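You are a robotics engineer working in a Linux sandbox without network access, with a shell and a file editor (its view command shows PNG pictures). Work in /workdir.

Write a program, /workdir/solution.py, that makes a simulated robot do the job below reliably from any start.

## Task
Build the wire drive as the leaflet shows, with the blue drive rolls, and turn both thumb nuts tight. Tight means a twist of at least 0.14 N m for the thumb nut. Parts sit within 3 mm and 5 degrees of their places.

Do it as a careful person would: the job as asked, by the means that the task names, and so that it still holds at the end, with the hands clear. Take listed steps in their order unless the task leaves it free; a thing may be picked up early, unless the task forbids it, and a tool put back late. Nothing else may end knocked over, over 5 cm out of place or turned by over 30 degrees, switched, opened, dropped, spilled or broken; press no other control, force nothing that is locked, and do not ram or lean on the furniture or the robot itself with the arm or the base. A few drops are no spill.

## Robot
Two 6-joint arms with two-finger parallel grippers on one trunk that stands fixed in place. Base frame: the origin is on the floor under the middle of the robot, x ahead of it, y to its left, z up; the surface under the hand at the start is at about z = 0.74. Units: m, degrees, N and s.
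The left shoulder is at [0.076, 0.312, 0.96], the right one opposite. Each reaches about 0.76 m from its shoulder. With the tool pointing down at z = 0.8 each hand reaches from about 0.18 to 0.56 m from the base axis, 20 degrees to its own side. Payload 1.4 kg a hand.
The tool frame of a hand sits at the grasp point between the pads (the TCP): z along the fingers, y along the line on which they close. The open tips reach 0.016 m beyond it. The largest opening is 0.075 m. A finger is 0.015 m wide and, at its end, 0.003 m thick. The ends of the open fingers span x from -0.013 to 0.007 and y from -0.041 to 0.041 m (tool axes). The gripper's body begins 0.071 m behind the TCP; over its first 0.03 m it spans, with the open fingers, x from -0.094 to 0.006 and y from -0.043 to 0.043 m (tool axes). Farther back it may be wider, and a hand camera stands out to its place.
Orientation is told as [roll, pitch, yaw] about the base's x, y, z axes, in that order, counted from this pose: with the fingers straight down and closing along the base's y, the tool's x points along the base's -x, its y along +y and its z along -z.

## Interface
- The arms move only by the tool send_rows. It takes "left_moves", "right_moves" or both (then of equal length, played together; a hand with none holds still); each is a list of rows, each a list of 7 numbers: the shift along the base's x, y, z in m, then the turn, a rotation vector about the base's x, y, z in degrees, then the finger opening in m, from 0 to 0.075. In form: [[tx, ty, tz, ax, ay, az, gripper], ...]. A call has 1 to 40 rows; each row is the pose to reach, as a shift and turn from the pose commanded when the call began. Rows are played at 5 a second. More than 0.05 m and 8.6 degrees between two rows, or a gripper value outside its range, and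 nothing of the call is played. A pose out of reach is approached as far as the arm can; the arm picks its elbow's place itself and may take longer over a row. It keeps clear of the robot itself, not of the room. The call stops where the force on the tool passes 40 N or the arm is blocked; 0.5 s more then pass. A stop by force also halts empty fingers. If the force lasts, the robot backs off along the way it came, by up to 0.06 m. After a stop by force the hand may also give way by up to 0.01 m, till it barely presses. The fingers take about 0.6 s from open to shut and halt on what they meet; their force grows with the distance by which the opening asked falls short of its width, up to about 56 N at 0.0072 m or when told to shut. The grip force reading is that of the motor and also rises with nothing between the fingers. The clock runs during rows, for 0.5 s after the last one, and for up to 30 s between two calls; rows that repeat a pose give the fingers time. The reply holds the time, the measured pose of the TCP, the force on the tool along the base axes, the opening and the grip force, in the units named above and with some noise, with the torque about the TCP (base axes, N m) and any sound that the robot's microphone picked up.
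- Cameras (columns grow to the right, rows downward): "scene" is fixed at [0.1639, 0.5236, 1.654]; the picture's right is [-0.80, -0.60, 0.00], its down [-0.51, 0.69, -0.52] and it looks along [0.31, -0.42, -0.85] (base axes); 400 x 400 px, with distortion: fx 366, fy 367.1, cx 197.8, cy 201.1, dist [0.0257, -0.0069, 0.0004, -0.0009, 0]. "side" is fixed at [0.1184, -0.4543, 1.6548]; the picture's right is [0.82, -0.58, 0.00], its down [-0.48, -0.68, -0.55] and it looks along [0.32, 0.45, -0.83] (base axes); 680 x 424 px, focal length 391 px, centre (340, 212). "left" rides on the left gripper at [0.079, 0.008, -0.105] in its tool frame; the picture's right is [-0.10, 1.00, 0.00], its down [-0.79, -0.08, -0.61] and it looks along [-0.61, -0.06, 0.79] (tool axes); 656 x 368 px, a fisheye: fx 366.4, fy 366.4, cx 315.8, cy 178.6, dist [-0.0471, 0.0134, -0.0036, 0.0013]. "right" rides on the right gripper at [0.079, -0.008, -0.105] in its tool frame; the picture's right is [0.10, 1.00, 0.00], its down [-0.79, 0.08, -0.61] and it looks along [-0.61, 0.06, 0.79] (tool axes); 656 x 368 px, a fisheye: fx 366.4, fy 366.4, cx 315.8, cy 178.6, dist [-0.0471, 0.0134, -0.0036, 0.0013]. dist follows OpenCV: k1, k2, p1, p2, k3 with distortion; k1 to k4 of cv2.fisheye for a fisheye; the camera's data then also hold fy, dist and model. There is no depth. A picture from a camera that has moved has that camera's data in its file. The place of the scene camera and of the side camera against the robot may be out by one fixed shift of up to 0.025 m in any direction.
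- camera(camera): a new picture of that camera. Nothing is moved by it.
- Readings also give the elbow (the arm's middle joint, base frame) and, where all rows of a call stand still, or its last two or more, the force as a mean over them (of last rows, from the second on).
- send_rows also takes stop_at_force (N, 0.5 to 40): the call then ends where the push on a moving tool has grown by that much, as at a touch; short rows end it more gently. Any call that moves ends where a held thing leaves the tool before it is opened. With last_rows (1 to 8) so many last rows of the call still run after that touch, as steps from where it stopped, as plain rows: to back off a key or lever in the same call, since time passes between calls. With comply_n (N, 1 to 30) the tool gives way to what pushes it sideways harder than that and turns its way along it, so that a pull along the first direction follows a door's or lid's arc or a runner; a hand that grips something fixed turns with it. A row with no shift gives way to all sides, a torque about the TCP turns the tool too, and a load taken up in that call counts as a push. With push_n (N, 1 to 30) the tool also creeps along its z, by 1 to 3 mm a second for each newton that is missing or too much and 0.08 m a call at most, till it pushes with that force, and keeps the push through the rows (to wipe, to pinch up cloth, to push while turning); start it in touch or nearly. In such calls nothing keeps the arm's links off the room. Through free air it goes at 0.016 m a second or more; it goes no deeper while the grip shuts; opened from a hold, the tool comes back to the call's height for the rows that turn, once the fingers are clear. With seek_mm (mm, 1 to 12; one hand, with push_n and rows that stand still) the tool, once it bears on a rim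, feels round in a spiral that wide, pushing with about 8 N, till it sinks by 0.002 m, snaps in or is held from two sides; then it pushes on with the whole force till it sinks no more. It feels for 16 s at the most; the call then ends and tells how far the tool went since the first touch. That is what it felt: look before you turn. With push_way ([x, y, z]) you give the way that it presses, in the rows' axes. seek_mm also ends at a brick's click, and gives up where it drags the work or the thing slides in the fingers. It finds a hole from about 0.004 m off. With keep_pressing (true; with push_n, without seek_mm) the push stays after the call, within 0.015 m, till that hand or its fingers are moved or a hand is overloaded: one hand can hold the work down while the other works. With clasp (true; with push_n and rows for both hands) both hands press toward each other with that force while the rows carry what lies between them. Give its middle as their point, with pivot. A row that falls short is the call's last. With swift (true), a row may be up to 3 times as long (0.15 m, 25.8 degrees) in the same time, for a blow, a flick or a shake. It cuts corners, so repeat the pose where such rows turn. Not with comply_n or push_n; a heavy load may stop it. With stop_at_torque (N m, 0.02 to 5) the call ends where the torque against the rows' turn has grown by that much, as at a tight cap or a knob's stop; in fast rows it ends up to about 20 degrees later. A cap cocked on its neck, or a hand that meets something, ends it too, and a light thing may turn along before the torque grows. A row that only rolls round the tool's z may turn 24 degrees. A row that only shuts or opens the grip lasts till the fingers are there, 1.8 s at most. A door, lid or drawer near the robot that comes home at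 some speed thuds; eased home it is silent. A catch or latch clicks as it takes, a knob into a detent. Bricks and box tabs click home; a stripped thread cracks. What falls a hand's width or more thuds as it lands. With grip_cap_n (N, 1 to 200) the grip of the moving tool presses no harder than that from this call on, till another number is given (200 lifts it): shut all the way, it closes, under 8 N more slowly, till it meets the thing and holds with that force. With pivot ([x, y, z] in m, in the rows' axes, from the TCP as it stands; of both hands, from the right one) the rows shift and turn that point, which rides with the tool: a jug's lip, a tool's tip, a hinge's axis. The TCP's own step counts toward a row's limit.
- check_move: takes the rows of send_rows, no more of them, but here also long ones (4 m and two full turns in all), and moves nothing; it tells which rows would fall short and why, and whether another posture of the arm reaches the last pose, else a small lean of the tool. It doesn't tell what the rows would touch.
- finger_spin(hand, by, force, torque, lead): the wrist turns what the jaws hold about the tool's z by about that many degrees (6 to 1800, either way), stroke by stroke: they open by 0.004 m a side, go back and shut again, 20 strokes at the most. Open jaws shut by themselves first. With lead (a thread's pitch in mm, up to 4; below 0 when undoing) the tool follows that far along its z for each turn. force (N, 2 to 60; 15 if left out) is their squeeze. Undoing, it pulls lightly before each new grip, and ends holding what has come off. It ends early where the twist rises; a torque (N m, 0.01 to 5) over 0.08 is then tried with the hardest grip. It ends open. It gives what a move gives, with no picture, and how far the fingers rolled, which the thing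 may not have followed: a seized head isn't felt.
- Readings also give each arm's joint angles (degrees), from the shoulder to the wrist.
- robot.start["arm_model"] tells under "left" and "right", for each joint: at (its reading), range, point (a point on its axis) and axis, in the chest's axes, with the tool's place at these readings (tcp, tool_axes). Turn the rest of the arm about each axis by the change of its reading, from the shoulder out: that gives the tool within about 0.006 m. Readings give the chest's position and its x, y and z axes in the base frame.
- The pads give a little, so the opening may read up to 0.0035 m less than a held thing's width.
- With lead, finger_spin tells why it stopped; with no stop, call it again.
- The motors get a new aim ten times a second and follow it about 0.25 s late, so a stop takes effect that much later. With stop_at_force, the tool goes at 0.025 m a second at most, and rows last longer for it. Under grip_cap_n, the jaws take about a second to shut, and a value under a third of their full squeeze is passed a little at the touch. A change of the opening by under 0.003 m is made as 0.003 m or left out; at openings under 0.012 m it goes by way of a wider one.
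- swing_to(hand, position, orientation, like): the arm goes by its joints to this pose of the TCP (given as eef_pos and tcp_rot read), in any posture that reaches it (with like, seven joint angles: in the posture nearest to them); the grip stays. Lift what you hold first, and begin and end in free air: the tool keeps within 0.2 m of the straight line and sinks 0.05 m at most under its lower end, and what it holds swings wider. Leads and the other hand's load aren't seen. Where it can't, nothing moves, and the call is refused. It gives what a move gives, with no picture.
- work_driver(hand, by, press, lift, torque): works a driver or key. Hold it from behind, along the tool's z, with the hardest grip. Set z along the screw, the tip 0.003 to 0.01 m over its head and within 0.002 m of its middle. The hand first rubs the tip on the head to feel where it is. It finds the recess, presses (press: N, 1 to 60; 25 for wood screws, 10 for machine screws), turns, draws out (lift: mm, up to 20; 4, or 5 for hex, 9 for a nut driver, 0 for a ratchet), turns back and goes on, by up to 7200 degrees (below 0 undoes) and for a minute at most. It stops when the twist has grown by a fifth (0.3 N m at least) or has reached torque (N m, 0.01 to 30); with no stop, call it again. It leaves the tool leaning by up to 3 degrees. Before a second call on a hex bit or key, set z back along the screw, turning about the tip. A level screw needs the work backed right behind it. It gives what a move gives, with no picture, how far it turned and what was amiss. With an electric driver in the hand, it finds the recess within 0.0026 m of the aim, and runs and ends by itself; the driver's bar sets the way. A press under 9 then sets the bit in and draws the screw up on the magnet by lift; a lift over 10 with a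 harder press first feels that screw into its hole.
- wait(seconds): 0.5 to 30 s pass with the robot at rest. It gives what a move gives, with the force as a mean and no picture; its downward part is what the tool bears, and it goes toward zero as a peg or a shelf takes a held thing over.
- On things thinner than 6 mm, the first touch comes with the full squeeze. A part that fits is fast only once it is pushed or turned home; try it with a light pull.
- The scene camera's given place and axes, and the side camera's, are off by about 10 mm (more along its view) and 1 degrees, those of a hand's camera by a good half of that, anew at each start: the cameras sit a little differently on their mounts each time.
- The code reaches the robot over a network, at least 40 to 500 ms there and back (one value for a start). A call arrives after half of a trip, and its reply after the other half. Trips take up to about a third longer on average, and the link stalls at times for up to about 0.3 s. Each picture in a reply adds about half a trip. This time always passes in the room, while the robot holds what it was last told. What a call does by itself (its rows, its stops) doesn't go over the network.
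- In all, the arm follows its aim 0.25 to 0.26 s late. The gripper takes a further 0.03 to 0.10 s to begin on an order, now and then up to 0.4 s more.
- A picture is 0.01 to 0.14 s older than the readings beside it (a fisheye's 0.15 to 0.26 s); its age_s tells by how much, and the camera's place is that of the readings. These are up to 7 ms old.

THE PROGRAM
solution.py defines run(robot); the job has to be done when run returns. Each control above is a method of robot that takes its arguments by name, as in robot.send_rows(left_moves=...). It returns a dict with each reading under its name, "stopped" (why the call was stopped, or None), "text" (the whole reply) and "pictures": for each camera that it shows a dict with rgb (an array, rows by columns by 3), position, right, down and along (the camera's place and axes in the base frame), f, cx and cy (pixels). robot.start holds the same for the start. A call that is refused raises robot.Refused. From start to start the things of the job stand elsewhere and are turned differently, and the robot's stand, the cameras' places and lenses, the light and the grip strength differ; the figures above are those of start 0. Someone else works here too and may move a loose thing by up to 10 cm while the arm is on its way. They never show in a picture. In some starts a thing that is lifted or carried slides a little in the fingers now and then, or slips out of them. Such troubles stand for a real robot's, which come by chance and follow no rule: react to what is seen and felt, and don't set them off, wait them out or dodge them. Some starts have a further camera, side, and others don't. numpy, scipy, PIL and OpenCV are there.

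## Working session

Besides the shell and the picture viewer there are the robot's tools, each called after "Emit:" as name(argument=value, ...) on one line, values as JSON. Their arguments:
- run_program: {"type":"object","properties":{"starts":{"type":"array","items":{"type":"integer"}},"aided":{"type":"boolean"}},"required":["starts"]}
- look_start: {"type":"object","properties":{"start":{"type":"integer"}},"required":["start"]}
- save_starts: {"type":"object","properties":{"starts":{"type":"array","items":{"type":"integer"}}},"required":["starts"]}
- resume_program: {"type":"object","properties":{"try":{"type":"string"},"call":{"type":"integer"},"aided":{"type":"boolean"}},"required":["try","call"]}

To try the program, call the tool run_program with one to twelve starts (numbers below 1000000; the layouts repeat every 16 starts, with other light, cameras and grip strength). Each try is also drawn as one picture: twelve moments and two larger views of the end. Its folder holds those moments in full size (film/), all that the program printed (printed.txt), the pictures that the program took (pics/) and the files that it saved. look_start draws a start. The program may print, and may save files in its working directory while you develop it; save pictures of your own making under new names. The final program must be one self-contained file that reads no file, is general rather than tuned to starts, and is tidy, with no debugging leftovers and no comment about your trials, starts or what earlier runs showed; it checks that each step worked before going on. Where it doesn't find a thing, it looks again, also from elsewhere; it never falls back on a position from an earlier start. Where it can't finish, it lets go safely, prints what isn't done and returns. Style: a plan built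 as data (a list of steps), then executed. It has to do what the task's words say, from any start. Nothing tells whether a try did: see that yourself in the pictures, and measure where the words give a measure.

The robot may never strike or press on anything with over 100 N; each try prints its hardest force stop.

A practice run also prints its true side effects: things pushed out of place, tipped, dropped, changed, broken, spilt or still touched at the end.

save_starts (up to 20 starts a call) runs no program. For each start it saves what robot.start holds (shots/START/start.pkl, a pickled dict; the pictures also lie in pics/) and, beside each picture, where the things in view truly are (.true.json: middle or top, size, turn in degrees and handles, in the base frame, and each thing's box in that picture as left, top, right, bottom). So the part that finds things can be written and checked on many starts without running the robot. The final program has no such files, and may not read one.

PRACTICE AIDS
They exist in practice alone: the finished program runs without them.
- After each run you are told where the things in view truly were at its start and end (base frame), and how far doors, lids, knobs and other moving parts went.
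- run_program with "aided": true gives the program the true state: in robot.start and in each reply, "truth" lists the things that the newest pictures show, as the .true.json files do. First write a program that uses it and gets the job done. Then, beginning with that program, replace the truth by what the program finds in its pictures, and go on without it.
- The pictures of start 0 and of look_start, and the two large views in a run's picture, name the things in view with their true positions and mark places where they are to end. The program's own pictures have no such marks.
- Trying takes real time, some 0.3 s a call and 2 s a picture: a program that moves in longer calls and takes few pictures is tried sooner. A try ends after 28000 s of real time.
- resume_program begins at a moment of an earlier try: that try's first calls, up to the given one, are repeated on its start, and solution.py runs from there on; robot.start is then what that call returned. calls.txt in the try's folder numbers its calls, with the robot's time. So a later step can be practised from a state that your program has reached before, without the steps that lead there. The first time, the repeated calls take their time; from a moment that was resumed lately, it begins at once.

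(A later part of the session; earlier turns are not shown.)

```bash
cd /workdir; cat src/e_chain.py src/f_arm.py src/g_find.py
```

```text
# ---------------------------------------------------------------- an arm's joints

JOINTS = [0, 1, 3, 4, 5, 6]


class Chain:
    """The six joints of one arm: a swivel, three parallel hinges, and two wrist axes that meet."""

    def __init__(self, start, side):
        model = start["arm_model"][side]
        chest = pose(np.array(start["chest position"]) * 1000, np.array(start["chest axes"]).T)
        self.rest = np.array(model["at"], float)[JOINTS]
        self.range = np.array(model["range"], float)[JOINTS]
        self.points = apply(chest, np.array(model["point"])[JOINTS] * 1000)
        self.axes = np.array([unit(chest[:3, :3] @ a) for a in np.array(model["axis"])[JOINTS]])
        u, _, v = np.linalg.svd(np.array(model["tool_axes"]).T)
        self.tool = chest @ pose(np.array(model["tcp"]) * 1000, u @ v)
        along = np.linalg.lstsq(np.c_[self.axes[5], -self.axes[4]], self.points[4] - self.points[5], rcond=None)[0]
        wrist = self.points[5] + along[0] * self.axes[5]
        self.wrist = apply(inv(self.tool), wrist)
        self.base = self.points[0] * (1, 1, 0)
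        out = cross(self.axes[1], np.array([0, 0, 1.0]))
        joints = [complex(p[2], (p - self.base) @ out) for p in (*self.points[1:4], wrist)]
        self.shoulder, self.links = joints[0], np.abs(np.diff(joints))
        self.zero = 0.0
        self.signs = np.array([np.sign(self.axes[0, 2]), 1, 1, 1, 1, 1])
        for k in (4, 5):
            change = self.solve(self.forward(self.rest + np.eye(6)[k])) - self.solve(self.tool)
            self.signs[k] = np.sign(change[k])
        self.zero = self.rest - self.solve(self.tool)

    def frames(self, q):
        """How each link has moved from its rest, and the joints' points and axes."""
        moved, points, axes = np.eye(4), [], []
        for point, axis, change in zip(self.points, self.axes, np.radians(q - self.rest)):
            points.append(apply(moved, point))
            axes.append(moved[:3, :3] @ axis)
            r = rot(axis * change)
            moved = moved @ pose(point - r @ point, r)
        return moved, np.array(points), np.array(axes)

    def forward(self, q):
        return self.frames(q)[0] @ self.tool

    def solve(self, tool):
        """The joint angles for a tool pose; out of reach, the elbow's angle falls below its range."""
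        wrist = apply(tool, self.wrist) - self.base
        swivel = math.atan2(wrist[1], wrist[0])
        out, side = np.array([math.cos(swivel), math.sin(swivel), 0]), np.array([-math.sin(swivel), math.cos(swivel), 0])
        z = tool[:3, 2]
        last = complex(z[2], z @ out)
        span = complex(wrist[2], wrist @ out) - self.links[2] * last / abs(last) - self.shoulder
        a, b = self.links[:2]
        cosine = (abs(span) ** 2 - a * a - b * b) / (2 * a * b)
        bend = math.acos(max(cosine, -1.0)) if cosine < 1 else -math.sqrt(2 * (cosine - 1))
        upper = np.angle(span) - math.atan2(b * math.sin(bend), a + b * math.cos(bend))
        hinge = unit(cross(side, z))
        roll = math.atan2(tool[:3, 1] @ hinge, tool[:3, 0] @ hinge)
        angles = np.degrees([swivel, upper, bend, np.angle(last) - upper - bend, math.asin(z @ side), roll])
        middle = self.range.mean(1)
        return middle + wrap(self.signs * angles + self.zero - middle)


# ---------------------------------------------------------------- moving one arm

# The joints stick within about these angles of their aim. Shaking the aim by as much lets them creep to it.
STICKING = np.array([0.28, 0.62, -0.52, 0.6, 0.4, 0.45])
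FADING = (2.2, -2.0, 1.8, -1.6, 1.4, -1.2, 1.0, -0.8, 0.0, 0.0)
TABLE_HEIGHT = 740.0
DEGREES = np.r_[np.ones(3), np.full(3, math.pi / 180)]
# What the readings miss: the six joints' offsets, the flange's shift and turn, and the foot's shift and tilt.
USUAL_ERRORS = np.r_[0, -0.25, 0.6, 0.25, 0, 0, -1.1, 0.2, -4.0, 0, 0.15, 0, 0, 0, -4, 0, -0.95]
ERROR_SPREADS = np.r_[0.6, 0.5, 0.6, 2.8, 2.0, 1.6, 1.3, 0.9, 1.0, 0.25, 0.25, 0.2, 11, 4, 4, 0.35, 0.3]


class Trouble(Exception):
    """A step did not work out."""


def read_pose(reply, side):
    roll, pitch, yaw = reply[side + "_tcp_rot"]
    return pose(np.array(reply[side + "_eef_pos"]) * 1000, turn("z", yaw) @ turn("y", pitch) @ turn("x", roll) @ DOWN)


def pointing(yaw, tilt):
    """The tool pointing down, then tipped away from its camera and turned about the upright."""
    return turn("z", yaw) @ turn("y", -tilt) @ DOWN


def mount_of(view, tool, opening):
    """The camera's true pose in the tool's frame, from where the fingers show in its picture."""
    view.frame = given = inv(tool) @ view.given
    shape, fits = hand_shape(round(opening)), []
    for depth in (-14, -7, 0, 7, 14):
        place = pose(given[:3, 2] * depth)
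        for _, old, new in best_slides(view, shape, place, (), 50, 2):
            start = pose(place[:3, 3] + (view.rays(new) - view.rays(old)) * 110)
            fits.append(fit([view], shape, start, belief(7, 0.35), expected=np.eye(4), sigmas=(4, 3, 2, 1.4, 1, 0.8)))
    return inv(max(fits, key=lambda f: f.score).place) @ given


def flex(angles):
    """How far the joints give under the arm's weight beyond what their motors read."""
    upper, fore, hand = np.sin(np.radians(np.cumsum(angles[1:4])))
    return np.array([0, 0.67 * upper + 0.39 * fore + 0.12 * hand, -0.48 * fore - 0.15 * hand, 0.7 * hand, 0, 0])


class Arm:
    """Moves the tool to true poses, making up for the joints' friction and for the errors of their readings."""

    def __init__(self, robot, side, start):
        self.robot, self.side = robot, side
        self.chain = Chain(start, side)
        self.set_errors(USUAL_ERRORS)
        self.sag = np.array([0, -0.2, -0.12, 0, 0, 0])
        self.note(start)
        self.command = self.read
        self.outward = 1 if side == "left" else -1
        self.home = self.polar(40 * self.outward, 270, TABLE_HEIGHT + 250, 0)
        self.asked = min(self.opening, 75.0)
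        self.mount = mount_of(View(start["pictures"][side]), self.read, self.opening)

    def polar(self, bearing, radius, height, tilt):
        """The tool's pose this far from the arm's foot, facing away from it."""
        return pose(apply(pose(self.chain.base, turn("z", bearing)), (radius, 0, height)), pointing(bearing, tilt))

    def note(self, reply):
        self.reply = reply
        self.read = read_pose(reply, self.side)
        self.opening = reply[self.side + "_opening"] * 1000
        self.force = np.array(reply[self.side + "_contact_force"], float)

    def foot(self, errors):
        middle = self.chain.base + (0, 0, TABLE_HEIGHT + 130)
        return pose(middle) @ twist(np.r_[errors[12:], 0] * DEGREES) @ pose(-middle)

    def true(self, angles, errors):
        """The tool's pose at these readings."""
        return self.foot(errors) @ self.chain.forward(angles + errors[:6] + flex(angles)) @ twist(errors[6:12] * DEGREES)

    def angles(self, tool):
        """The readings at which the tool truly has this pose."""
        q = self.chain.solve(self.from_foot @ tool @ self.from_flange) - self.errors[:6]
        return q - flex(q - flex(q))

    def set_errors(self, errors):
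        self.errors, self.from_foot, self.from_flange = errors, inv(self.foot(errors)), inv(twist(errors[6:12] * DEGREES))

    @property
    def tool(self):
        return self.true(self.chain.solve(self.read), self.errors)

    @property
    def aim(self):
        return self.true(self.chain.solve(self.command) - self.sag, self.errors)

    def look(self):
        view = View(self.robot.camera(camera=self.side)["pictures"][self.side])
        view.arm, view.angles, view.hand = self, self.chain.solve(self.read), hand_shape(round(self.opening))
        return self.placed(view)

    def placed(self, view):
        """Sets the view's pose by what is now known of the arm."""
        view.tool = self.true(view.angles, self.errors)
        view.frame = view.tool @ self.mount
        view.covers = [(view.hand, view.tool)]
        return view

    def play(self, tools, shakes=(), opening=None, **options):
        """Sends the poses as rows, the last of them shaken."""
        self.asked = self.asked if opening is None else float(np.clip(opening, 0, 75))
        shakes = np.r_[np.zeros(len(tools) - len(shakes)), shakes]
        low, high = (self.chain.range + (2, -2)).T
        size = 3 if options.get("swift") else 1
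        last, commands = self.chain.solve(self.command), [self.command]
        for tool, shake in zip(tools, shakes):
            q = np.clip(self.angles(tool) + self.sag + STICKING * shake, low + (0, 0, 8, 0, 0, 0), high)
            for count in itertools.count(1):
                steps = commands[-1:] + [self.chain.forward(last + (q - last) * (k + 1) / count) for k in range(count)]
                if all(norm((b - a)[:3, 3]) < 48 * size and angle(b @ inv(a)) < 8.4 * size for a, b in zip(steps, steps[1:])):
                    break
            last, commands = q, commands + steps[1:]
        del commands[0]
        for first in range(0, len(commands), 40):
            part = commands[first:first + 40]
            rows = [[*((c[:3, 3] - self.command[:3, 3]) / 1000).tolist(),
                     *np.degrees(rotvec(c @ inv(self.command))).tolist(), self.asked / 1000] for c in part]
            self.note(self.robot.send_rows(**{self.side + "_moves": rows}, **options))
            self.command = part[-1]
            if self.reply["stopped"] or "out of reach" in self.reply["text"]:
                self.command = self.read
                return False
        return True

    def way(self, *goals, step=40.0, begin=None):
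        """Poses along straight lines that bend round the arm's own foot, turning as the joints do."""
        here, tools = self.aim if begin is None else begin, []
        for goal in goals:
            a, b = self.angles(here), self.angles(goal)
            turned = sum(angle(self.chain.forward(a + (b - a) * (k + 1) / 4) @ inv(self.chain.forward(a + (b - a) * k / 4)))
                         for k in range(4))
            count = max(math.ceil(norm(goal[:3, 3] - here[:3, 3]) / step), math.ceil(turned / 6.5),
                        math.ceil(np.abs(b - a).max() / 9), 1)
            least = min(330, *(norm((end[:3, 3] - self.chain.base)[:2]) for end in (here, goal)))
            for share in np.arange(1, count) / count:
                point = here[:3, 3] + share * (goal[:3, 3] - here[:3, 3]) - self.chain.base
                point[:2] *= max(1, least / norm(point[:2]))
                tools.append(pose(point + self.chain.base, self.true(a + share * (b - a), self.errors)))
            tools.append(goal)
            here = goal
        return tools

    def go(self, *goals, opening=None, step=40.0, rest=4):
        if not self.play(self.way(*goals, step=step) + [goals[-1]] * rest, opening=opening):
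            raise Trouble("the %s arm was stopped: %s" % (self.side, self.reply["stopped"] or "out of reach"))

    def settle(self, *goals, opening=None, step=40.0):
        """Goes there and comes to rest in the middle of the friction, so that further small moves are exact."""
        if not self.play(self.way(*goals, step=step) + [goals[-1]] * (len(FADING) + 1), FADING, opening):
            raise Trouble("the %s arm was stopped: %s" % (self.side, self.reply["stopped"] or "out of reach"))
        self.sag += 0.3 * np.clip(self.chain.solve(self.command) - self.chain.solve(self.read) - self.sag, -0.4, 0.4)

    def grip(self, opening, **options):
        self.play([self.aim], opening=opening, **options)


# ---------------------------------------------------------------- finding things on the green mat

SURE, LIKELY = 0.45, 0.32


def tints(view):
    """Per pixel, against the mat: the logarithms of red / green, of blue / green and of the brightness."""
    if view.tints is None:
        logs = np.log(cv2.GaussianBlur(view.rgb.astype(np.float32), (0, 0), 0.7) + 4)
        raw = np.dstack([logs[..., 0] - logs[..., 1], logs[..., 2] - logs[..., 1], logs[..., 1]])
        sample = raw[::3, ::3].reshape(-1, 3)
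        green = -(sample[:, 0] + sample[:, 1]) / 2
        sample = sample[(green > 0.13) & (green < 0.33) & (sample[:, 0] < -0.02) & (sample[:, 1] < -0.08) & (sample[:, 2] > 3.6)]
        view.tints = raw - np.float32(np.median(sample, axis=0) if len(sample) > 200 else (-0.2, -0.25, 4.6))
    return view.tints


def plate_guesses(views, count=3):
    """Likely places of the plate, best first: a grey rectangle with mat all round. It may lie the other way round."""
    cell = 4.0
    xs, ys = np.arange(60, 900, cell), np.arange(-760, 760, cell)
    grid = np.dstack([*np.meshgrid(xs, ys), np.full((len(ys), len(xs)), TABLE_HEIGHT - TABLE)])
    grey, mat, seen = np.zeros((3,) + grid.shape[:2], np.float32)
    for view in views:
        u, v, light = cv2.split(tints(view))
        pixels = view.project(grid).astype(np.float32)
        free = view.inside(pixels) & (apply(inv(view.frame), grid)[..., 2] > 50)
        for shape, place in view.covers:
            free[free] = ~shape.hides(apply(inv(place), view.frame[:3, 3]), apply(inv(place), grid[free]), 1.0)
        free &= cv2.remap(light, pixels, None, cv2.INTER_LINEAR) > -0.6
        for total, mask in ((grey, (np.hypot(u - 0.3, v - 0.13) < 0.16) & (light < 0.85)), (mat, np.hypot(u, v) < 0.12)):
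            total += free * cv2.remap(mask.astype(np.float32), pixels, None, cv2.INTER_LINEAR)
        seen += free
    grey, mat = (2 * grey - seen) / (seen + 0.2), (mat - 0.7 * grey) / (seen + 0.2)
    x, y = np.meshgrid(*[np.arange(-40, 41) * cell] * 2)
    yaws, scores = np.arange(-180, 0, 5), []
    for a in np.radians(yaws):
        out = np.maximum(np.abs(x * math.cos(a) + y * math.sin(a)) - 88, np.abs(y * math.cos(a) - x * math.sin(a)) - 60)
        inner, rim = np.float32(out < 0), np.float32((out > 0) & (out < 30))
        scores.append(cv2.filter2D(grey, -1, inner / inner.sum()) + cv2.filter2D(mat, -1, rim / rim.sum()))
    best, guesses = np.max(scores, axis=0), []
    for _ in range(count):
        row, column = np.unravel_index(best.argmax(), best.shape)
        guesses.append(pose(grid[row, column], turn("z", yaws[np.argmax([s[row, column] for s in scores])])))
        best[norm(grid - grid[row, column], axis=2) < 100] = -9
    return guesses


def colours(view, solids):
    """The colour of every second pixel; HIDDEN where the hand or one of the solids shows."""
    u, v, light = cv2.split(np.ascontiguousarray(tints(view)[::2, ::2]))
    grey, gold = np.hypot(u - 0.28, v - 0.1) < 0.2, (v < -0.4) & (u > 0.1)
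    tests = {MAT: (np.hypot(u, v) < 0.12) & (light > -1.1), BLUE: (v > 0.36) & (u < 0.2), GREEN: (u < -0.25) & (v < -0.1),
             RED: (u > 0.85), YELLOW: gold & (light > 0.1), BRASS: gold, STEEL: grey & (light > -0.55), BLACK: grey | (light < -1.1)}
    labels = np.select(list(tests.values()), list(tests), OTHER).astype(np.uint8)
    pixels = np.dstack(np.meshgrid(*(np.arange(1, n, 4) for n in view.size)))
    hidden = np.zeros(pixels.shape[:2], bool)
    for shape, place in list(view.covers) + list(solids):
        hidden |= silhouette(view, shape, place, pixels, 2.0)
    labels[cv2.resize(hidden.astype(np.uint8), labels.shape[::-1], interpolation=cv2.INTER_NEAREST) > 0] = HIDDEN
    return labels


def silhouette(view, shape, place, pixels, grow=0.0):
    back = inv(place)
    eye = apply(back, view.frame[:3, 3])
    return shape.hides(eye, eye + 2000 * view.rays(pixels.reshape(-1, 2)) @ back[:3, :3].T, grow).reshape(pixels.shape[:-1])


class Survey:
    """What several pictures show of the table round the plate, leaving out the solids that are known."""

    CELL = 4.0

    def __init__(self, views, plate, solids):
        self.views, self.plate, self.solids = views, plate, solids
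        self.labels = [colours(view, solids) for view in views]
        self.cells = np.dstack(np.meshgrid(np.arange(-580, 581, self.CELL), np.arange(-320, 421, self.CELL)))

    def shares(self, height):
        """Per colour and cell at this height, the weight of the pictures that show that colour there."""
        points = apply(self.plate, np.dstack([self.cells, np.full(self.cells.shape[:2], TABLE + height)]))
        total = np.zeros((HIDDEN,) + points.shape[:2], np.float32)
        for view, labels in zip(self.views, self.labels):
            seen = apply(inv(view.frame), points)
            found = cv2.remap(labels, (view.pixels(seen) / 2).astype(np.float32), None, cv2.INTER_NEAREST, borderValue=HIDDEN)
            weight = np.where(seen[..., 2] > 0, (300 / norm(seen, axis=2)) ** 3, 0)
            total += (found == np.arange(HIDDEN)[:, None, None]) * weight.astype(np.float32)
        return total

    def leaflet(self):
        """Its foot is a straight edge of its own length at which the mat ends."""
        shares = self.shares(0)
        mat = (np.minimum(4 * shares[MAT], shares.sum(0)) * 2 - shares.sum(0)) / (shares.sum(0) + 0.03)
        x, y = np.meshgrid(*[np.arange(-64, 65) * self.CELL] * 2)
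        yaws, scores = np.arange(-30, 31, 2), []
        for a in np.radians(yaws):
            side, back = np.abs(x * math.cos(a) + y * math.sin(a)) - 210, y * math.cos(a) - x * math.sin(a)
            paper = np.float32((side < 0) & (back > 0) & (back < 40))
            rim = np.float32((side < 30) & (back > -24) & (back < 40)) - paper
            scores.append(cv2.filter2D(mat, -1, rim / rim.sum() - paper / paper.sum()) * (self.cells[..., 1] > 70))
        k, row, column = np.unravel_index(np.argmax(scores), np.shape(scores))
        guess = self.plate @ shift(*self.cells[row, column], TABLE) @ turn("z", yaws[k])
        return upright(fit(self.views, LEAFLET, guess, belief((15, 8, 1), (0.2, 0.2, 2)), self.solids, sigmas=(5, 3, 2)).place)

    def spots(self, shares, colours):
        """Places on the table where a patch of these colours stands out, the plainest first."""
        share = shares[list(colours)].sum(0) / (shares.sum(0) + 0.03)
        around = cv2.GaussianBlur(shares[MAT] / (shares.sum(0) + 0.03), (0, 0), 10)
        peak = cv2.GaussianBlur(share, (0, 0), 1.8) - cv2.GaussianBlur(share, (0, 0), 8)
        tops = (peak >= cv2.dilate(peak, np.ones((11, 11), np.uint8))) & (peak > 0.1) & (around > 0.2)
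        return [apply(self.plate, (*cell, TABLE)) for cell in self.cells[tops][np.argsort(-peak[tops])]]

    def best_views(self, point, count):
        def worth(k):
            view = self.views[k]
            seen = apply(inv(view.frame), point + 25 * np.array(list(itertools.product((-1, 0, 1), (-1, 0, 1), (0, 1)))))
            pixels = view.pixels(seen)
            free = view.inside(pixels) & (seen[:, 2] > 0)
            free[free] = self.labels[k][tuple((pixels[free, ::-1] / 2).astype(int).T)] != HIDDEN
            return free.mean() ** 3 * (view.frame[2, 3] - point[2]) ** 0.5 / norm(view.frame[:3, 3] - point) ** 2.5

        order = sorted(range(len(self.views)), key=worth, reverse=True)[:count]
        return [k for k in order if worth(k) > 0.2 * worth(order[0])]

    def match(self, kind, point, poses):
        """Those of the poses, slid about near the point, whose silhouettes cover the most of the kind's colours."""
        slides = np.dstack(np.meshgrid(*[np.arange(-32, 33, 2.0)] * 2))
        middle = point + (0, 0, kind.shape.centre[2])
        places = [pose(point - apply(p, kind.shape.centre) * (1, 1, 0)) @ p for p in poses]
        totals, areas = np.zeros((len(poses),) + slides.shape[:2]), np.zeros(len(poses))
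        for k in self.best_views(point, 3):
            view, worth = self.views[k], kind.worth[self.labels[k]]
            centre = view.project(middle)
            scale = view.focal[0] / norm(view.frame[:3, 3] - middle)
            r = int(kind.shape.radius * scale * 0.62) + 3
            moves = (view.project(middle + np.dstack([slides, 0 * slides[..., 0]])) - centre) / 2
            reach = int(np.abs(moves).max()) + 2
            patch = cv2.getRectSubPix(np.pad(worth, 1), (2 * (r + reach) + 1,) * 2, tuple(centre / 2 + 1))
            pixels = centre + 2.0 * np.dstack(np.meshgrid(*[np.arange(-r, r + 1)] * 2))
            for n, place in enumerate(places):
                inner = silhouette(view, kind.shape, place, pixels).astype(np.float32)
                rim = cv2.dilate(inner, np.ones((5, 5), np.uint8)) - inner
                answer = cv2.matchTemplate(patch, inner, cv2.TM_CCORR) - 0.5 * cv2.matchTemplate(np.maximum(patch, 0), rim, cv2.TM_CCORR)
                totals[n] += cv2.remap(answer, (moves + reach).astype(np.float32), None, cv2.INTER_LINEAR)
                areas[n] += inner.sum()
        tops = totals.reshape(len(poses), -1)
        return [(tops[n].max() / max(areas[n], 1), tops[n].max(), shift(*slides.reshape(-1, 2)[tops[n].argmax()]) @ places[n])
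                for n in np.argsort(-tops.max(1))]

    def identify(self, kind, point, poses):
        """The thing of this kind that best explains what shows at the point, with its score; or None."""
        matches, things = self.match(kind, point, poses), []
        for fill, cover, place in matches[:4]:
            if fill > 0.2 and cover > 0.8 * matches[0][1]:
                fits = [search(self.views[k], kind.shape, [place], 5, belief((4, 4, 2), (0.5, 0.5, 8)), self.solids, 1, (2.5, 1.6, 1))
                        for k in self.best_views(apply(place, kind.shape.centre * (1, 1, 0)), 3)]
                fits = sorted(fits, key=lambda f: -f.score * min(1, f.length / 100))[:2]
                if fits:
                    things.append(Thing(kind, fits[0].place, np.mean([f.score for f in fits]) + 0.3 * (fill - 0.65)))
        return max(things, key=lambda thing: thing.score, default=None)

    def things(self, wanted):
        """The most likely places of things of the wanted kinds."""
        shares, found = self.shares(8), []
        for kind in (k for k in KINDS if k in wanted):
            poses = [turn("z", a) for a in ((0,) if kind.round else range(0, kind.period, 15))]
            for point in self.spots(shares, (YELLOW, BRASS) if kind.colours[0] in (YELLOW, BRASS) else kind.colours[:1])[:10]:
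                sure = [t for t in found if t.score > SURE]
                if sum(t.kind is kind for t in sure) < wanted.count(kind) and not any(t.covers(point) for t in sure):
                    found += filter(None, [self.identify(kind, point, poses)])
        chosen = []
        for thing in sorted(found, key=lambda t: -t.score):
            room = sum(t.kind is thing.kind for t in chosen) < wanted.count(thing.kind)
            if room and not any(t.covers(thing.middle) or thing.covers(t.middle) for t in chosen):
                chosen.append(thing)
        return chosen
```

```bash
cd /workdir; cat src/h_bench.py src/j_job.py
```

```text
# ---------------------------------------------------------------- what is known of the bench

TRAVEL_HEIGHT = TABLE_HEIGHT + 135
TILTS = (0, 8, 16, 24, 32, 40)


def grip_pose(kind, closing, tilt, floor):
    """The tool's pose in the part's frame."""
    tool = pointing(closing, tilt)
    tips = apply(tool, ((7, 0, TIP), (-3, 0, TIP)))
    pad = apply(tool, (1, 0, 12))
    return shift(kind.hold[0] - pad[0], kind.hold[1] - pad[1], floor - tips[:, 2].min()) @ tool


def strain(arm, tool):
    """How awkward this pose is for the arm: 0 is easy, from 1 on it is out of bounds."""
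    q = arm.angles(tool)
    low, high = arm.chain.range.T
    margin = np.minimum(q - low, high - q)
    wrist, camera = apply(tool, arm.chain.wrist), apply(tool, (79, 0, -105))
    return max(0.0, (48 - q[2]) / 30, (22 - margin.min()) / 18, (230 - min(wrist[0], camera[0])) / 60,
               (260 - norm((wrist - arm.chain.base)[:2])) / 100)


class Bench:
    """The plate, the loose things and the fitted ones, and the arms' errors as they show against the plate."""

    def __init__(self, arms):
        self.arms = arms
        self.plate = None
        self.sights, self.loose, self.fitted = [], [], []

    def assembly(self, plate=None):
        plate = self.plate if plate is None else plate
        return [(PLATE, plate)] + [(thing.kind.shape, plate @ thing.place) for thing in self.fitted]

    def solids(self, without=None):
        return self.assembly() + [(t.kind.shape, t.place) for t in self.loose if t is not without]

    def add_sight(self, view, found):
        """Takes in one more view of the plate, and fits the plate's place and both arms' errors to all of them."""
        weight = inv(inv(found.information + belief(50, 20)) * 2 + inv(belief(0.3, 0.1)))
        self.sights.append((view.arm, view.angles, inv(found.place) @ view.tool, weight))
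        self.plate = upright(found.place) if self.plate is None else self.plate
        state = np.r_[self.plate[:3, 3], heading(self.plate), np.concatenate([arm.errors for arm in self.arms])]
        usual = np.r_[0, 0, TABLE_HEIGHT - TABLE, 0, np.tile(USUAL_ERRORS, len(self.arms))]
        prior = np.r_[0, 0, 1.5 ** -2, 0, np.tile(ERROR_SPREADS ** -2.0, len(self.arms))]
        size = len(USUAL_ERRORS)
        for round_ in range(3):
            left, right = np.diag(prior), -prior * (state - usual)
            for arm, angles, seen, weight in self.sights:
                own = np.r_[0:4, 4 + size * self.arms.index(arm) + np.arange(size)]

                def miss(x):
                    return untwist(seen @ inv(arm.true(angles, x[4:])) @ pose(x[:3], turn("z", x[3])))

                now = miss(state[own])
                slope = np.array([miss(state[own] + 0.01 * e) - now for e in np.eye(4 + size)]).T * 100
                trust = weight / (1 + now @ weight @ now / 40) if round_ else weight
                left[np.ix_(own, own)] += slope.T @ trust @ slope
                right[own] -= slope.T @ trust @ now
            state = state + np.linalg.solve(left, right)
        self.plate = pose(state[:3], turn("z", state[3]))
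        for arm, errors in zip(self.arms, state[4:].reshape(-1, size)):
            arm.set_errors(errors)

    def clearance(self, tool, opening, without=None, rises=(0, 12, 25, 45)):
        """The least distance of the hand from all else, here and on its way up."""
        cloud = apply(tool, hand_cloud(round(opening)))
        least = cloud[:, 2].min() - (self.plate[2, 3] + TABLE) + 6
        cloud = np.vstack([cloud + (0, 0, rise) for rise in rises])
        for shape, place in self.solids(without):
            points = apply(inv(place), cloud)
            points = points[norm(points - shape.centre, axis=1) < shape.radius + 10]
            if len(points):
                least = min(least, shape.distance(points).min())
        return least

    def cost(self, arm, tool, opening, without=None):
        worst = strain(arm, tool)
        if max(worst, strain(arm, pose((*tool[:2, 3], TRAVEL_HEIGHT), tool))) >= 1:
            return math.inf
        room = self.clearance(tool, opening, without)
        return math.inf if room < 0.8 else 3 * worst ** 2 + max(0, 7 - room) ** 2 / 10 + (arm.angles(tool)[5] / 110) ** 2

    def carries(self, thing, goal):
        """Ways to carry the thing to the goal, best first: cost, arm, grip, width, and its places at both ends."""
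        kind, ways = thing.kind, []
        for arm in self.arms:
            for tilt, floor in itertools.product(TILTS, kind.floors):
                ends = []
                for place, gap in ((thing.place, 14), (goal, 7)):
                    ends.append({closing: self.cost(arm, place @ grip_pose(kind, closing, tilt, floor), width + gap, thing)
                                 for closing, width in kind.widths.items()})
                first, last = ends
                for closing, width in kind.widths.items():
                    other = min(last, key=last.get) if kind.round else closing
                    ways.append((first[closing] + last[other] + ((tilt - 10) / 22) ** 2 + (floor - kind.floors[0]) / 6, arm, grip_pose(kind, closing, tilt, floor),
                                 width, goal @ turn("z", other - closing)))
        return sorted((way for way in ways if way[0] < math.inf), key=lambda way: way[0])


def viewpoint(target, yaw, tilt, distance):
    """The tool's pose from which its camera sees the target beside the fingers, from this far."""
    tool = pointing(yaw, tilt)
    return pose(target - apply(tool, (79 - 0.45 * distance, 0, -105 + 0.89 * distance)), tool)


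def bearing(arm, point):
    x, y = point[:2] - arm.chain.base[:2]
    return math.degrees(math.atan2(y, x))


# ---------------------------------------------------------------- the plan

class Step:
    """A part, its seat on the plate, and how high over the seat it first meets its pin or pocket."""

    def __init__(self, label, kind, seat, entry, swing=0.0):
        self.label, self.kind, self.seat, self.entry, self.swing = label, kind, seat, entry, swing


PLAN = [
    Step("small gear", SMALL_GEAR, shift(*SMALL_PIN, 0), 14.5),
    Step("left large gear", LARGE_GEAR, shift(*STUDS[0], 0), 28.1),
    Step("right large gear", LARGE_GEAR, shift(*STUDS[1], 0), 28.1),
    Step("left blue roll", BLUE_ROLL, shift(*STUDS[0], 8.3), 11.7),
    Step("right blue roll", BLUE_ROLL, shift(*STUDS[1], 8.3), 11.7),
    Step("left thumb nut", NUT, shift(*STUDS[0], 20.3), 7.8),
    Step("right thumb nut", NUT, shift(*STUDS[1], 20.3), 7.8),
    Step("middle guide", MIDDLE_GUIDE, shift(*MIDDLE_POCKET, -6.5), 6.5),
    Step("inlet guide", INLET_GUIDE, shift(*INLET_POCKET, -6.5), 6.5),
    Step("left pressure arm", LEFT_ARM, shift(*ARM_PINS[0], 0), 28.9, -5.0),
    Step("right pressure arm", RIGHT_ARM, shift(*ARM_PINS[1], 0), 28.9, 5.0),
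    Step("left tensioner", TENSIONER, shift(*SIDE_PINS[0], 0), 21.0),
    Step("right tensioner", TENSIONER, shift(*SIDE_PINS[1], 0), 21.0),
]


# ---------------------------------------------------------------- doing the job

def raised(place, height):
    return pose((*place[:2, 3], max(height, place[2, 3])), place)


def zigzag(count, size=1.3):
    return np.r_[size * (-1.0) ** np.arange(count - 4), 0.9, -0.7, 0, 0]


def squared(kind, held):
    """The thing's pose in the tool once the pads have centred and squared it, and how well that is known."""
    closing = math.degrees(math.atan2(-held[1, 0], held[1, 1]))
    contact = pose((*kind.hold, kind.floors[0] + 3), turn("z", 90 * round(closing / 90) if kind.flat else closing))
    now = held @ contact
    now = pose(now[:3, 3] * (1, 0, 1), rot(cross(now[:3, 1], np.array([0, 1.0, 0]))) @ now[:3, :3])
    axes = contact[:3, :3].T
    change = np.block([[axes, axes @ cross(contact[:3, 3], np.eye(3))], [np.zeros((3, 3)), axes]])
    return now @ inv(contact), change.T @ belief((1.2, 0.4, 1.2), (0.6, 0.8, 0.3 if kind.flat else 5)) @ change


class Job:
    def __init__(self, bench):
        self.bench = bench
        self.arm = self.kind = self.held = None

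    def note(self, *things):
        pass

    def use(self, arm):
        for other in self.bench.arms:
            if other is not arm and norm(other.aim[:3, 3] - other.home[:3, 3]) > 30:
                other.go(raised(other.aim, TRAVEL_HEIGHT + 20), other.home)
        self.arm = arm

    def travel(self, tool, opening=None, settle=False):
        """Up, across and down to the pose."""
        arm, bench = self.arm, self.bench
        hanging = TIP if self.held is None else (arm.aim[2, 3] - (arm.aim @ self.held)[2, 3])
        height = bench.plate[2, 3] + max([29] + [t.place[2, 3] + t.kind.height for t in bench.fitted]) + 18 + hanging
        (arm.settle if settle else arm.go)(raised(arm.aim, height), raised(tool, height), tool, opening=opening)

    def spot(self, thing, reach):
        """Looks at the thing and takes its place from the picture."""
        view, kind = self.arm.look(), thing.kind
        yaws = np.arange(4) * kind.period / 4 if kind.round and kind.period else (0,)
        others = self.bench.solids(thing)
        if reach:
            found = search(view, kind.shape, [thing.place @ turn("z", a) for a in yaws], reach, belief((6, 6, 2), (0.3, 0.3, 8)), others)
        else:
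            found = fit([view], kind.shape, thing.place, belief((1.5, 1.5, 1), (0.3, 0.3, 2)), others)
        self.note("spot", view, found, thing, reach)
        if found.score < 0.25:
            raise Trouble("the %s is not where it was seen" % kind.name)
        old, thing.place = thing.place, upright(found.place)
        return turn("z", heading(old) - heading(thing.place)) if kind.round else np.eye(4)

    def take(self, thing, arm, grip, width):
        self.use(arm)
        kind = thing.kind
        above = shift(z=kind.height + 12 - apply(grip, (7, 0, TIP))[2])
        self.travel(above @ thing.place @ grip, opening=width + 14)
        spin = self.spot(thing, 30)
        arm.settle(above @ thing.place @ spin @ grip, thing.place @ spin @ grip, step=12)
        for _ in range(3):
            spin = self.spot(thing, 0) @ spin
            tool = thing.place @ spin @ grip
            miss = apply(inv(tool), arm.tool[:3, 3])
            self.note("at grasp", miss)
            if np.all(np.abs(miss) < (1.5, 2.0, 1.5)):
                break
            arm.settle(shift(z=5) @ tool, pose(tool[:3, 3] + 0.5 * (arm.aim - arm.tool)[:3, 3], tool), step=3)
        arm.grip(0)
        self.note("closed", arm.opening, width)
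        self.kind = kind
        self.held, self.firmness = squared(kind, inv(arm.tool) @ thing.place)
        self.expected = self.held
        self.bench.loose.remove(thing)
        return spin

    def sight(self):
        """Looks at the held thing and the plate; returns the plate's place as it shows from here."""
        view, bench, shape = self.arm.look(), self.bench, self.kind.shape
        held = fit([view], shape, view.tool @ self.held, self.firmness, bench.assembly(), view.tool @ self.expected)
        plate = fit([view], PLATE, bench.plate, belief(1.5, 0.3), bench.assembly()[1:] + [(shape, held.place)])
        self.note("sight", view, held, plate)
        self.held = inv(view.tool) @ held.place
        return plate.place

    def feel(self, goal, entry, aside):
        """Lands the thing a little short of its pin or pocket and slides it over it. Returns its height over the goal."""
        arm, tool = self.arm, goal @ inv(self.held)
        frame = turn("z", bearing(arm, tool[:3, 3]))[:3, :3]
        arm.settle(pose(frame @ (-2, aside, entry + 6)) @ tool, step=6)
        start = frame.T @ ((arm.tool @ self.held) - goal)[:3, 3]
        path = [(-2, z) for z in (4, 2.5, 1, -0.5, -2, -3.5, -5, -6.5)] + [(r, -7) for r in (-1, 0, 1, 0, -1.5, -3, -4.5, -3, -1.5)]
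        path += [(0, -9)] + [(0, -11)] * 4
        wiggle = np.sin(np.arange(len(path)) * 1.1) * np.r_[np.zeros(6), np.full(len(path) - 10, 2.0 * self.kind.flat), np.zeros(4)]
        arm.play([pose(frame @ (r, aside, entry + z)) @ goal @ turn("z", a) @ inv(self.held) for (r, z), a in zip(path, wiggle)], zigzag(len(path)))
        end = frame.T @ ((arm.tool @ self.held) - goal)[:3, 3]
        self.note("feel", aside, entry, start, end, arm.force)
        return end[2]

    def lower(self, goal, depth):
        arm = self.arm
        rows = arm.way(shift(z=-depth) @ goal @ inv(self.held), step=2.5)
        arm.play(rows + rows[-1:] * 6, zigzag(len(rows) + 6))
        end = untwist(inv(goal) @ arm.tool @ self.held) / DEGREES
        self.note("lower", end, arm.force)
        return end[2]

    def insert(self, step, seat):
        arm, plate = self.arm, self.bench.plate
        clear = max(step.entry, 28.1 - seat[2, 3] if step.kind is BLUE_ROLL else 0)
        self.travel(shift(z=clear + 16) @ plate @ seat @ inv(self.held))
        plate = self.sight()
        for aside in (0, 0, 1, -1, 0, 2, -2):
            arm.go(shift(z=clear + 8) @ plate @ seat @ inv(self.held), step=6)
            plate = self.sight()
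            if self.feel(plate @ seat, step.entry, aside) < step.entry - 4:
                break
        else:
            raise Trouble("the %s did not go in" % step.label)
        self.lower(plate @ seat, 7)
        if step.swing:
            seat = seat @ turn("z", -step.swing)
            self.lower(plate @ seat @ turn("z", -step.swing / 2), 3)
        return seat

    def screw(self, step, seat, width):
        arm, plate = self.arm, self.bench.plate
        self.travel(shift(z=step.entry + 16) @ plate @ seat @ inv(self.held))
        plate = self.sight()

        def at(height, yaw):
            return shift(z=height) @ plate @ seat @ turn("z", yaw) @ inv(self.held)

        def state():
            return untwist(inv(plate @ seat) @ arm.tool @ self.held) / DEGREES

        def stroke(height, end, size, **options):
            yaw = state()[5]
            yaws = np.linspace(yaw, end, math.ceil(abs(end - yaw) / size) + 1)[1:]
            return arm.play([arm.aim] + [at(height, a) for a in np.r_[yaws, [end] * 3]], (1.5, -1.1, 0), **options)

        yaws = [a for a in range(-150, 151, 5) if strain(arm, at(0, a)) < 0.9]
        low, high = max(min(yaws), -150), min(max(yaws), 150)
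        middle = (low + high) / 2
        low, high = max(low, middle - 80), min(high, middle + 80)
        first = float(np.clip(0, low + 35, high))
        for aside in (0, 0, 1, -1, 0):
            arm.go(at(step.entry + 8, first), step=6)
            plate = self.sight()
            self.feel(plate @ seat @ turn("z", first), step.entry, aside)
            arm.play([at(-2, first - a) for a in (5, 10, 15, 20, 25, 30, 35, 35)] + [at(z, first - 35) for z in (3, 8, 13, 17, 17, 17, 17)], zigzag(15))
            self.note("pull", state(), low, high)
            if state()[2] < step.entry + 3.5:
                break
        else:
            raise Trouble("the thread did not take the %s" % step.label)
        arm.go(at(step.entry, first - 35), step=4)
        turned = 35
        for _ in range(30):
            stroke(-1, high, 18, opening=width + 9, swift=True)
            stroke(-2, low, 16 if turned < 1750 else 7.5, opening=0, grip_cap_n=20, stop_at_torque=0.15, swift=turned < 1750)
            turned += high - state()[5]
            self.note("turned", turned, state())
            if "torque" in (arm.reply["stopped"] or "") and turned > 1500:
                break
        stroke(-1, middle + 25, 18, opening=width + 9, swift=True)
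        arm.grip(0, grip_cap_n=200)
        for yaw in middle + 25 - np.arange(4, 60, 4):
            arm.play([at(-2, yaw)] * 2)
            lag = state()[5] - yaw
            self.note("tight", lag, arm.reply[arm.side + "_moment"])
            if lag > 2.8 and arm.reply[arm.side + "_moment"][2] > 0.33:
                break
        return seat

    def release(self, width):
        arm = self.arm
        arm.go(arm.tool)
        arm.grip(width + 7)
        self.kind = self.held = None
        arm.go(shift(z=15) @ arm.aim, shift(z=35) @ arm.aim, step=8)

    def check(self, step, seat):
        bench = self.bench
        view = self.arm.look()
        plate = fit([view], PLATE, bench.plate, belief(1.5, 0.3), bench.assembly()[1:] + [(step.kind.shape, bench.plate @ seat)])
        found = fit([view], step.kind.shape, plate.place @ seat, belief((1, 1, 3), (1, 1, 5)), bench.assembly(plate.place))
        self.note("check", view, found, plate, step, seat)
        bench.fitted.append(Thing(step.kind, seat))

    def fetch(self, step):
        bench = self.bench
        seat = step.seat @ turn("z", step.swing)
        choices = [(way, thing) for thing in bench.loose if thing.kind is step.kind
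                   for way in bench.carries(thing, bench.plate @ seat)[:1]]
        if not choices:
            raise Trouble("no way to bring the %s" % step.label)
        (cost, arm, grip, width, goal), thing = min(choices, key=lambda c: c[0][0])
        self.note("plan", step.label, arm.side, cost, round(180 - lean(grip)), width)
        spin = self.take(thing, arm, grip, width)
        return inv(bench.plate) @ goal @ inv(spin), width
```

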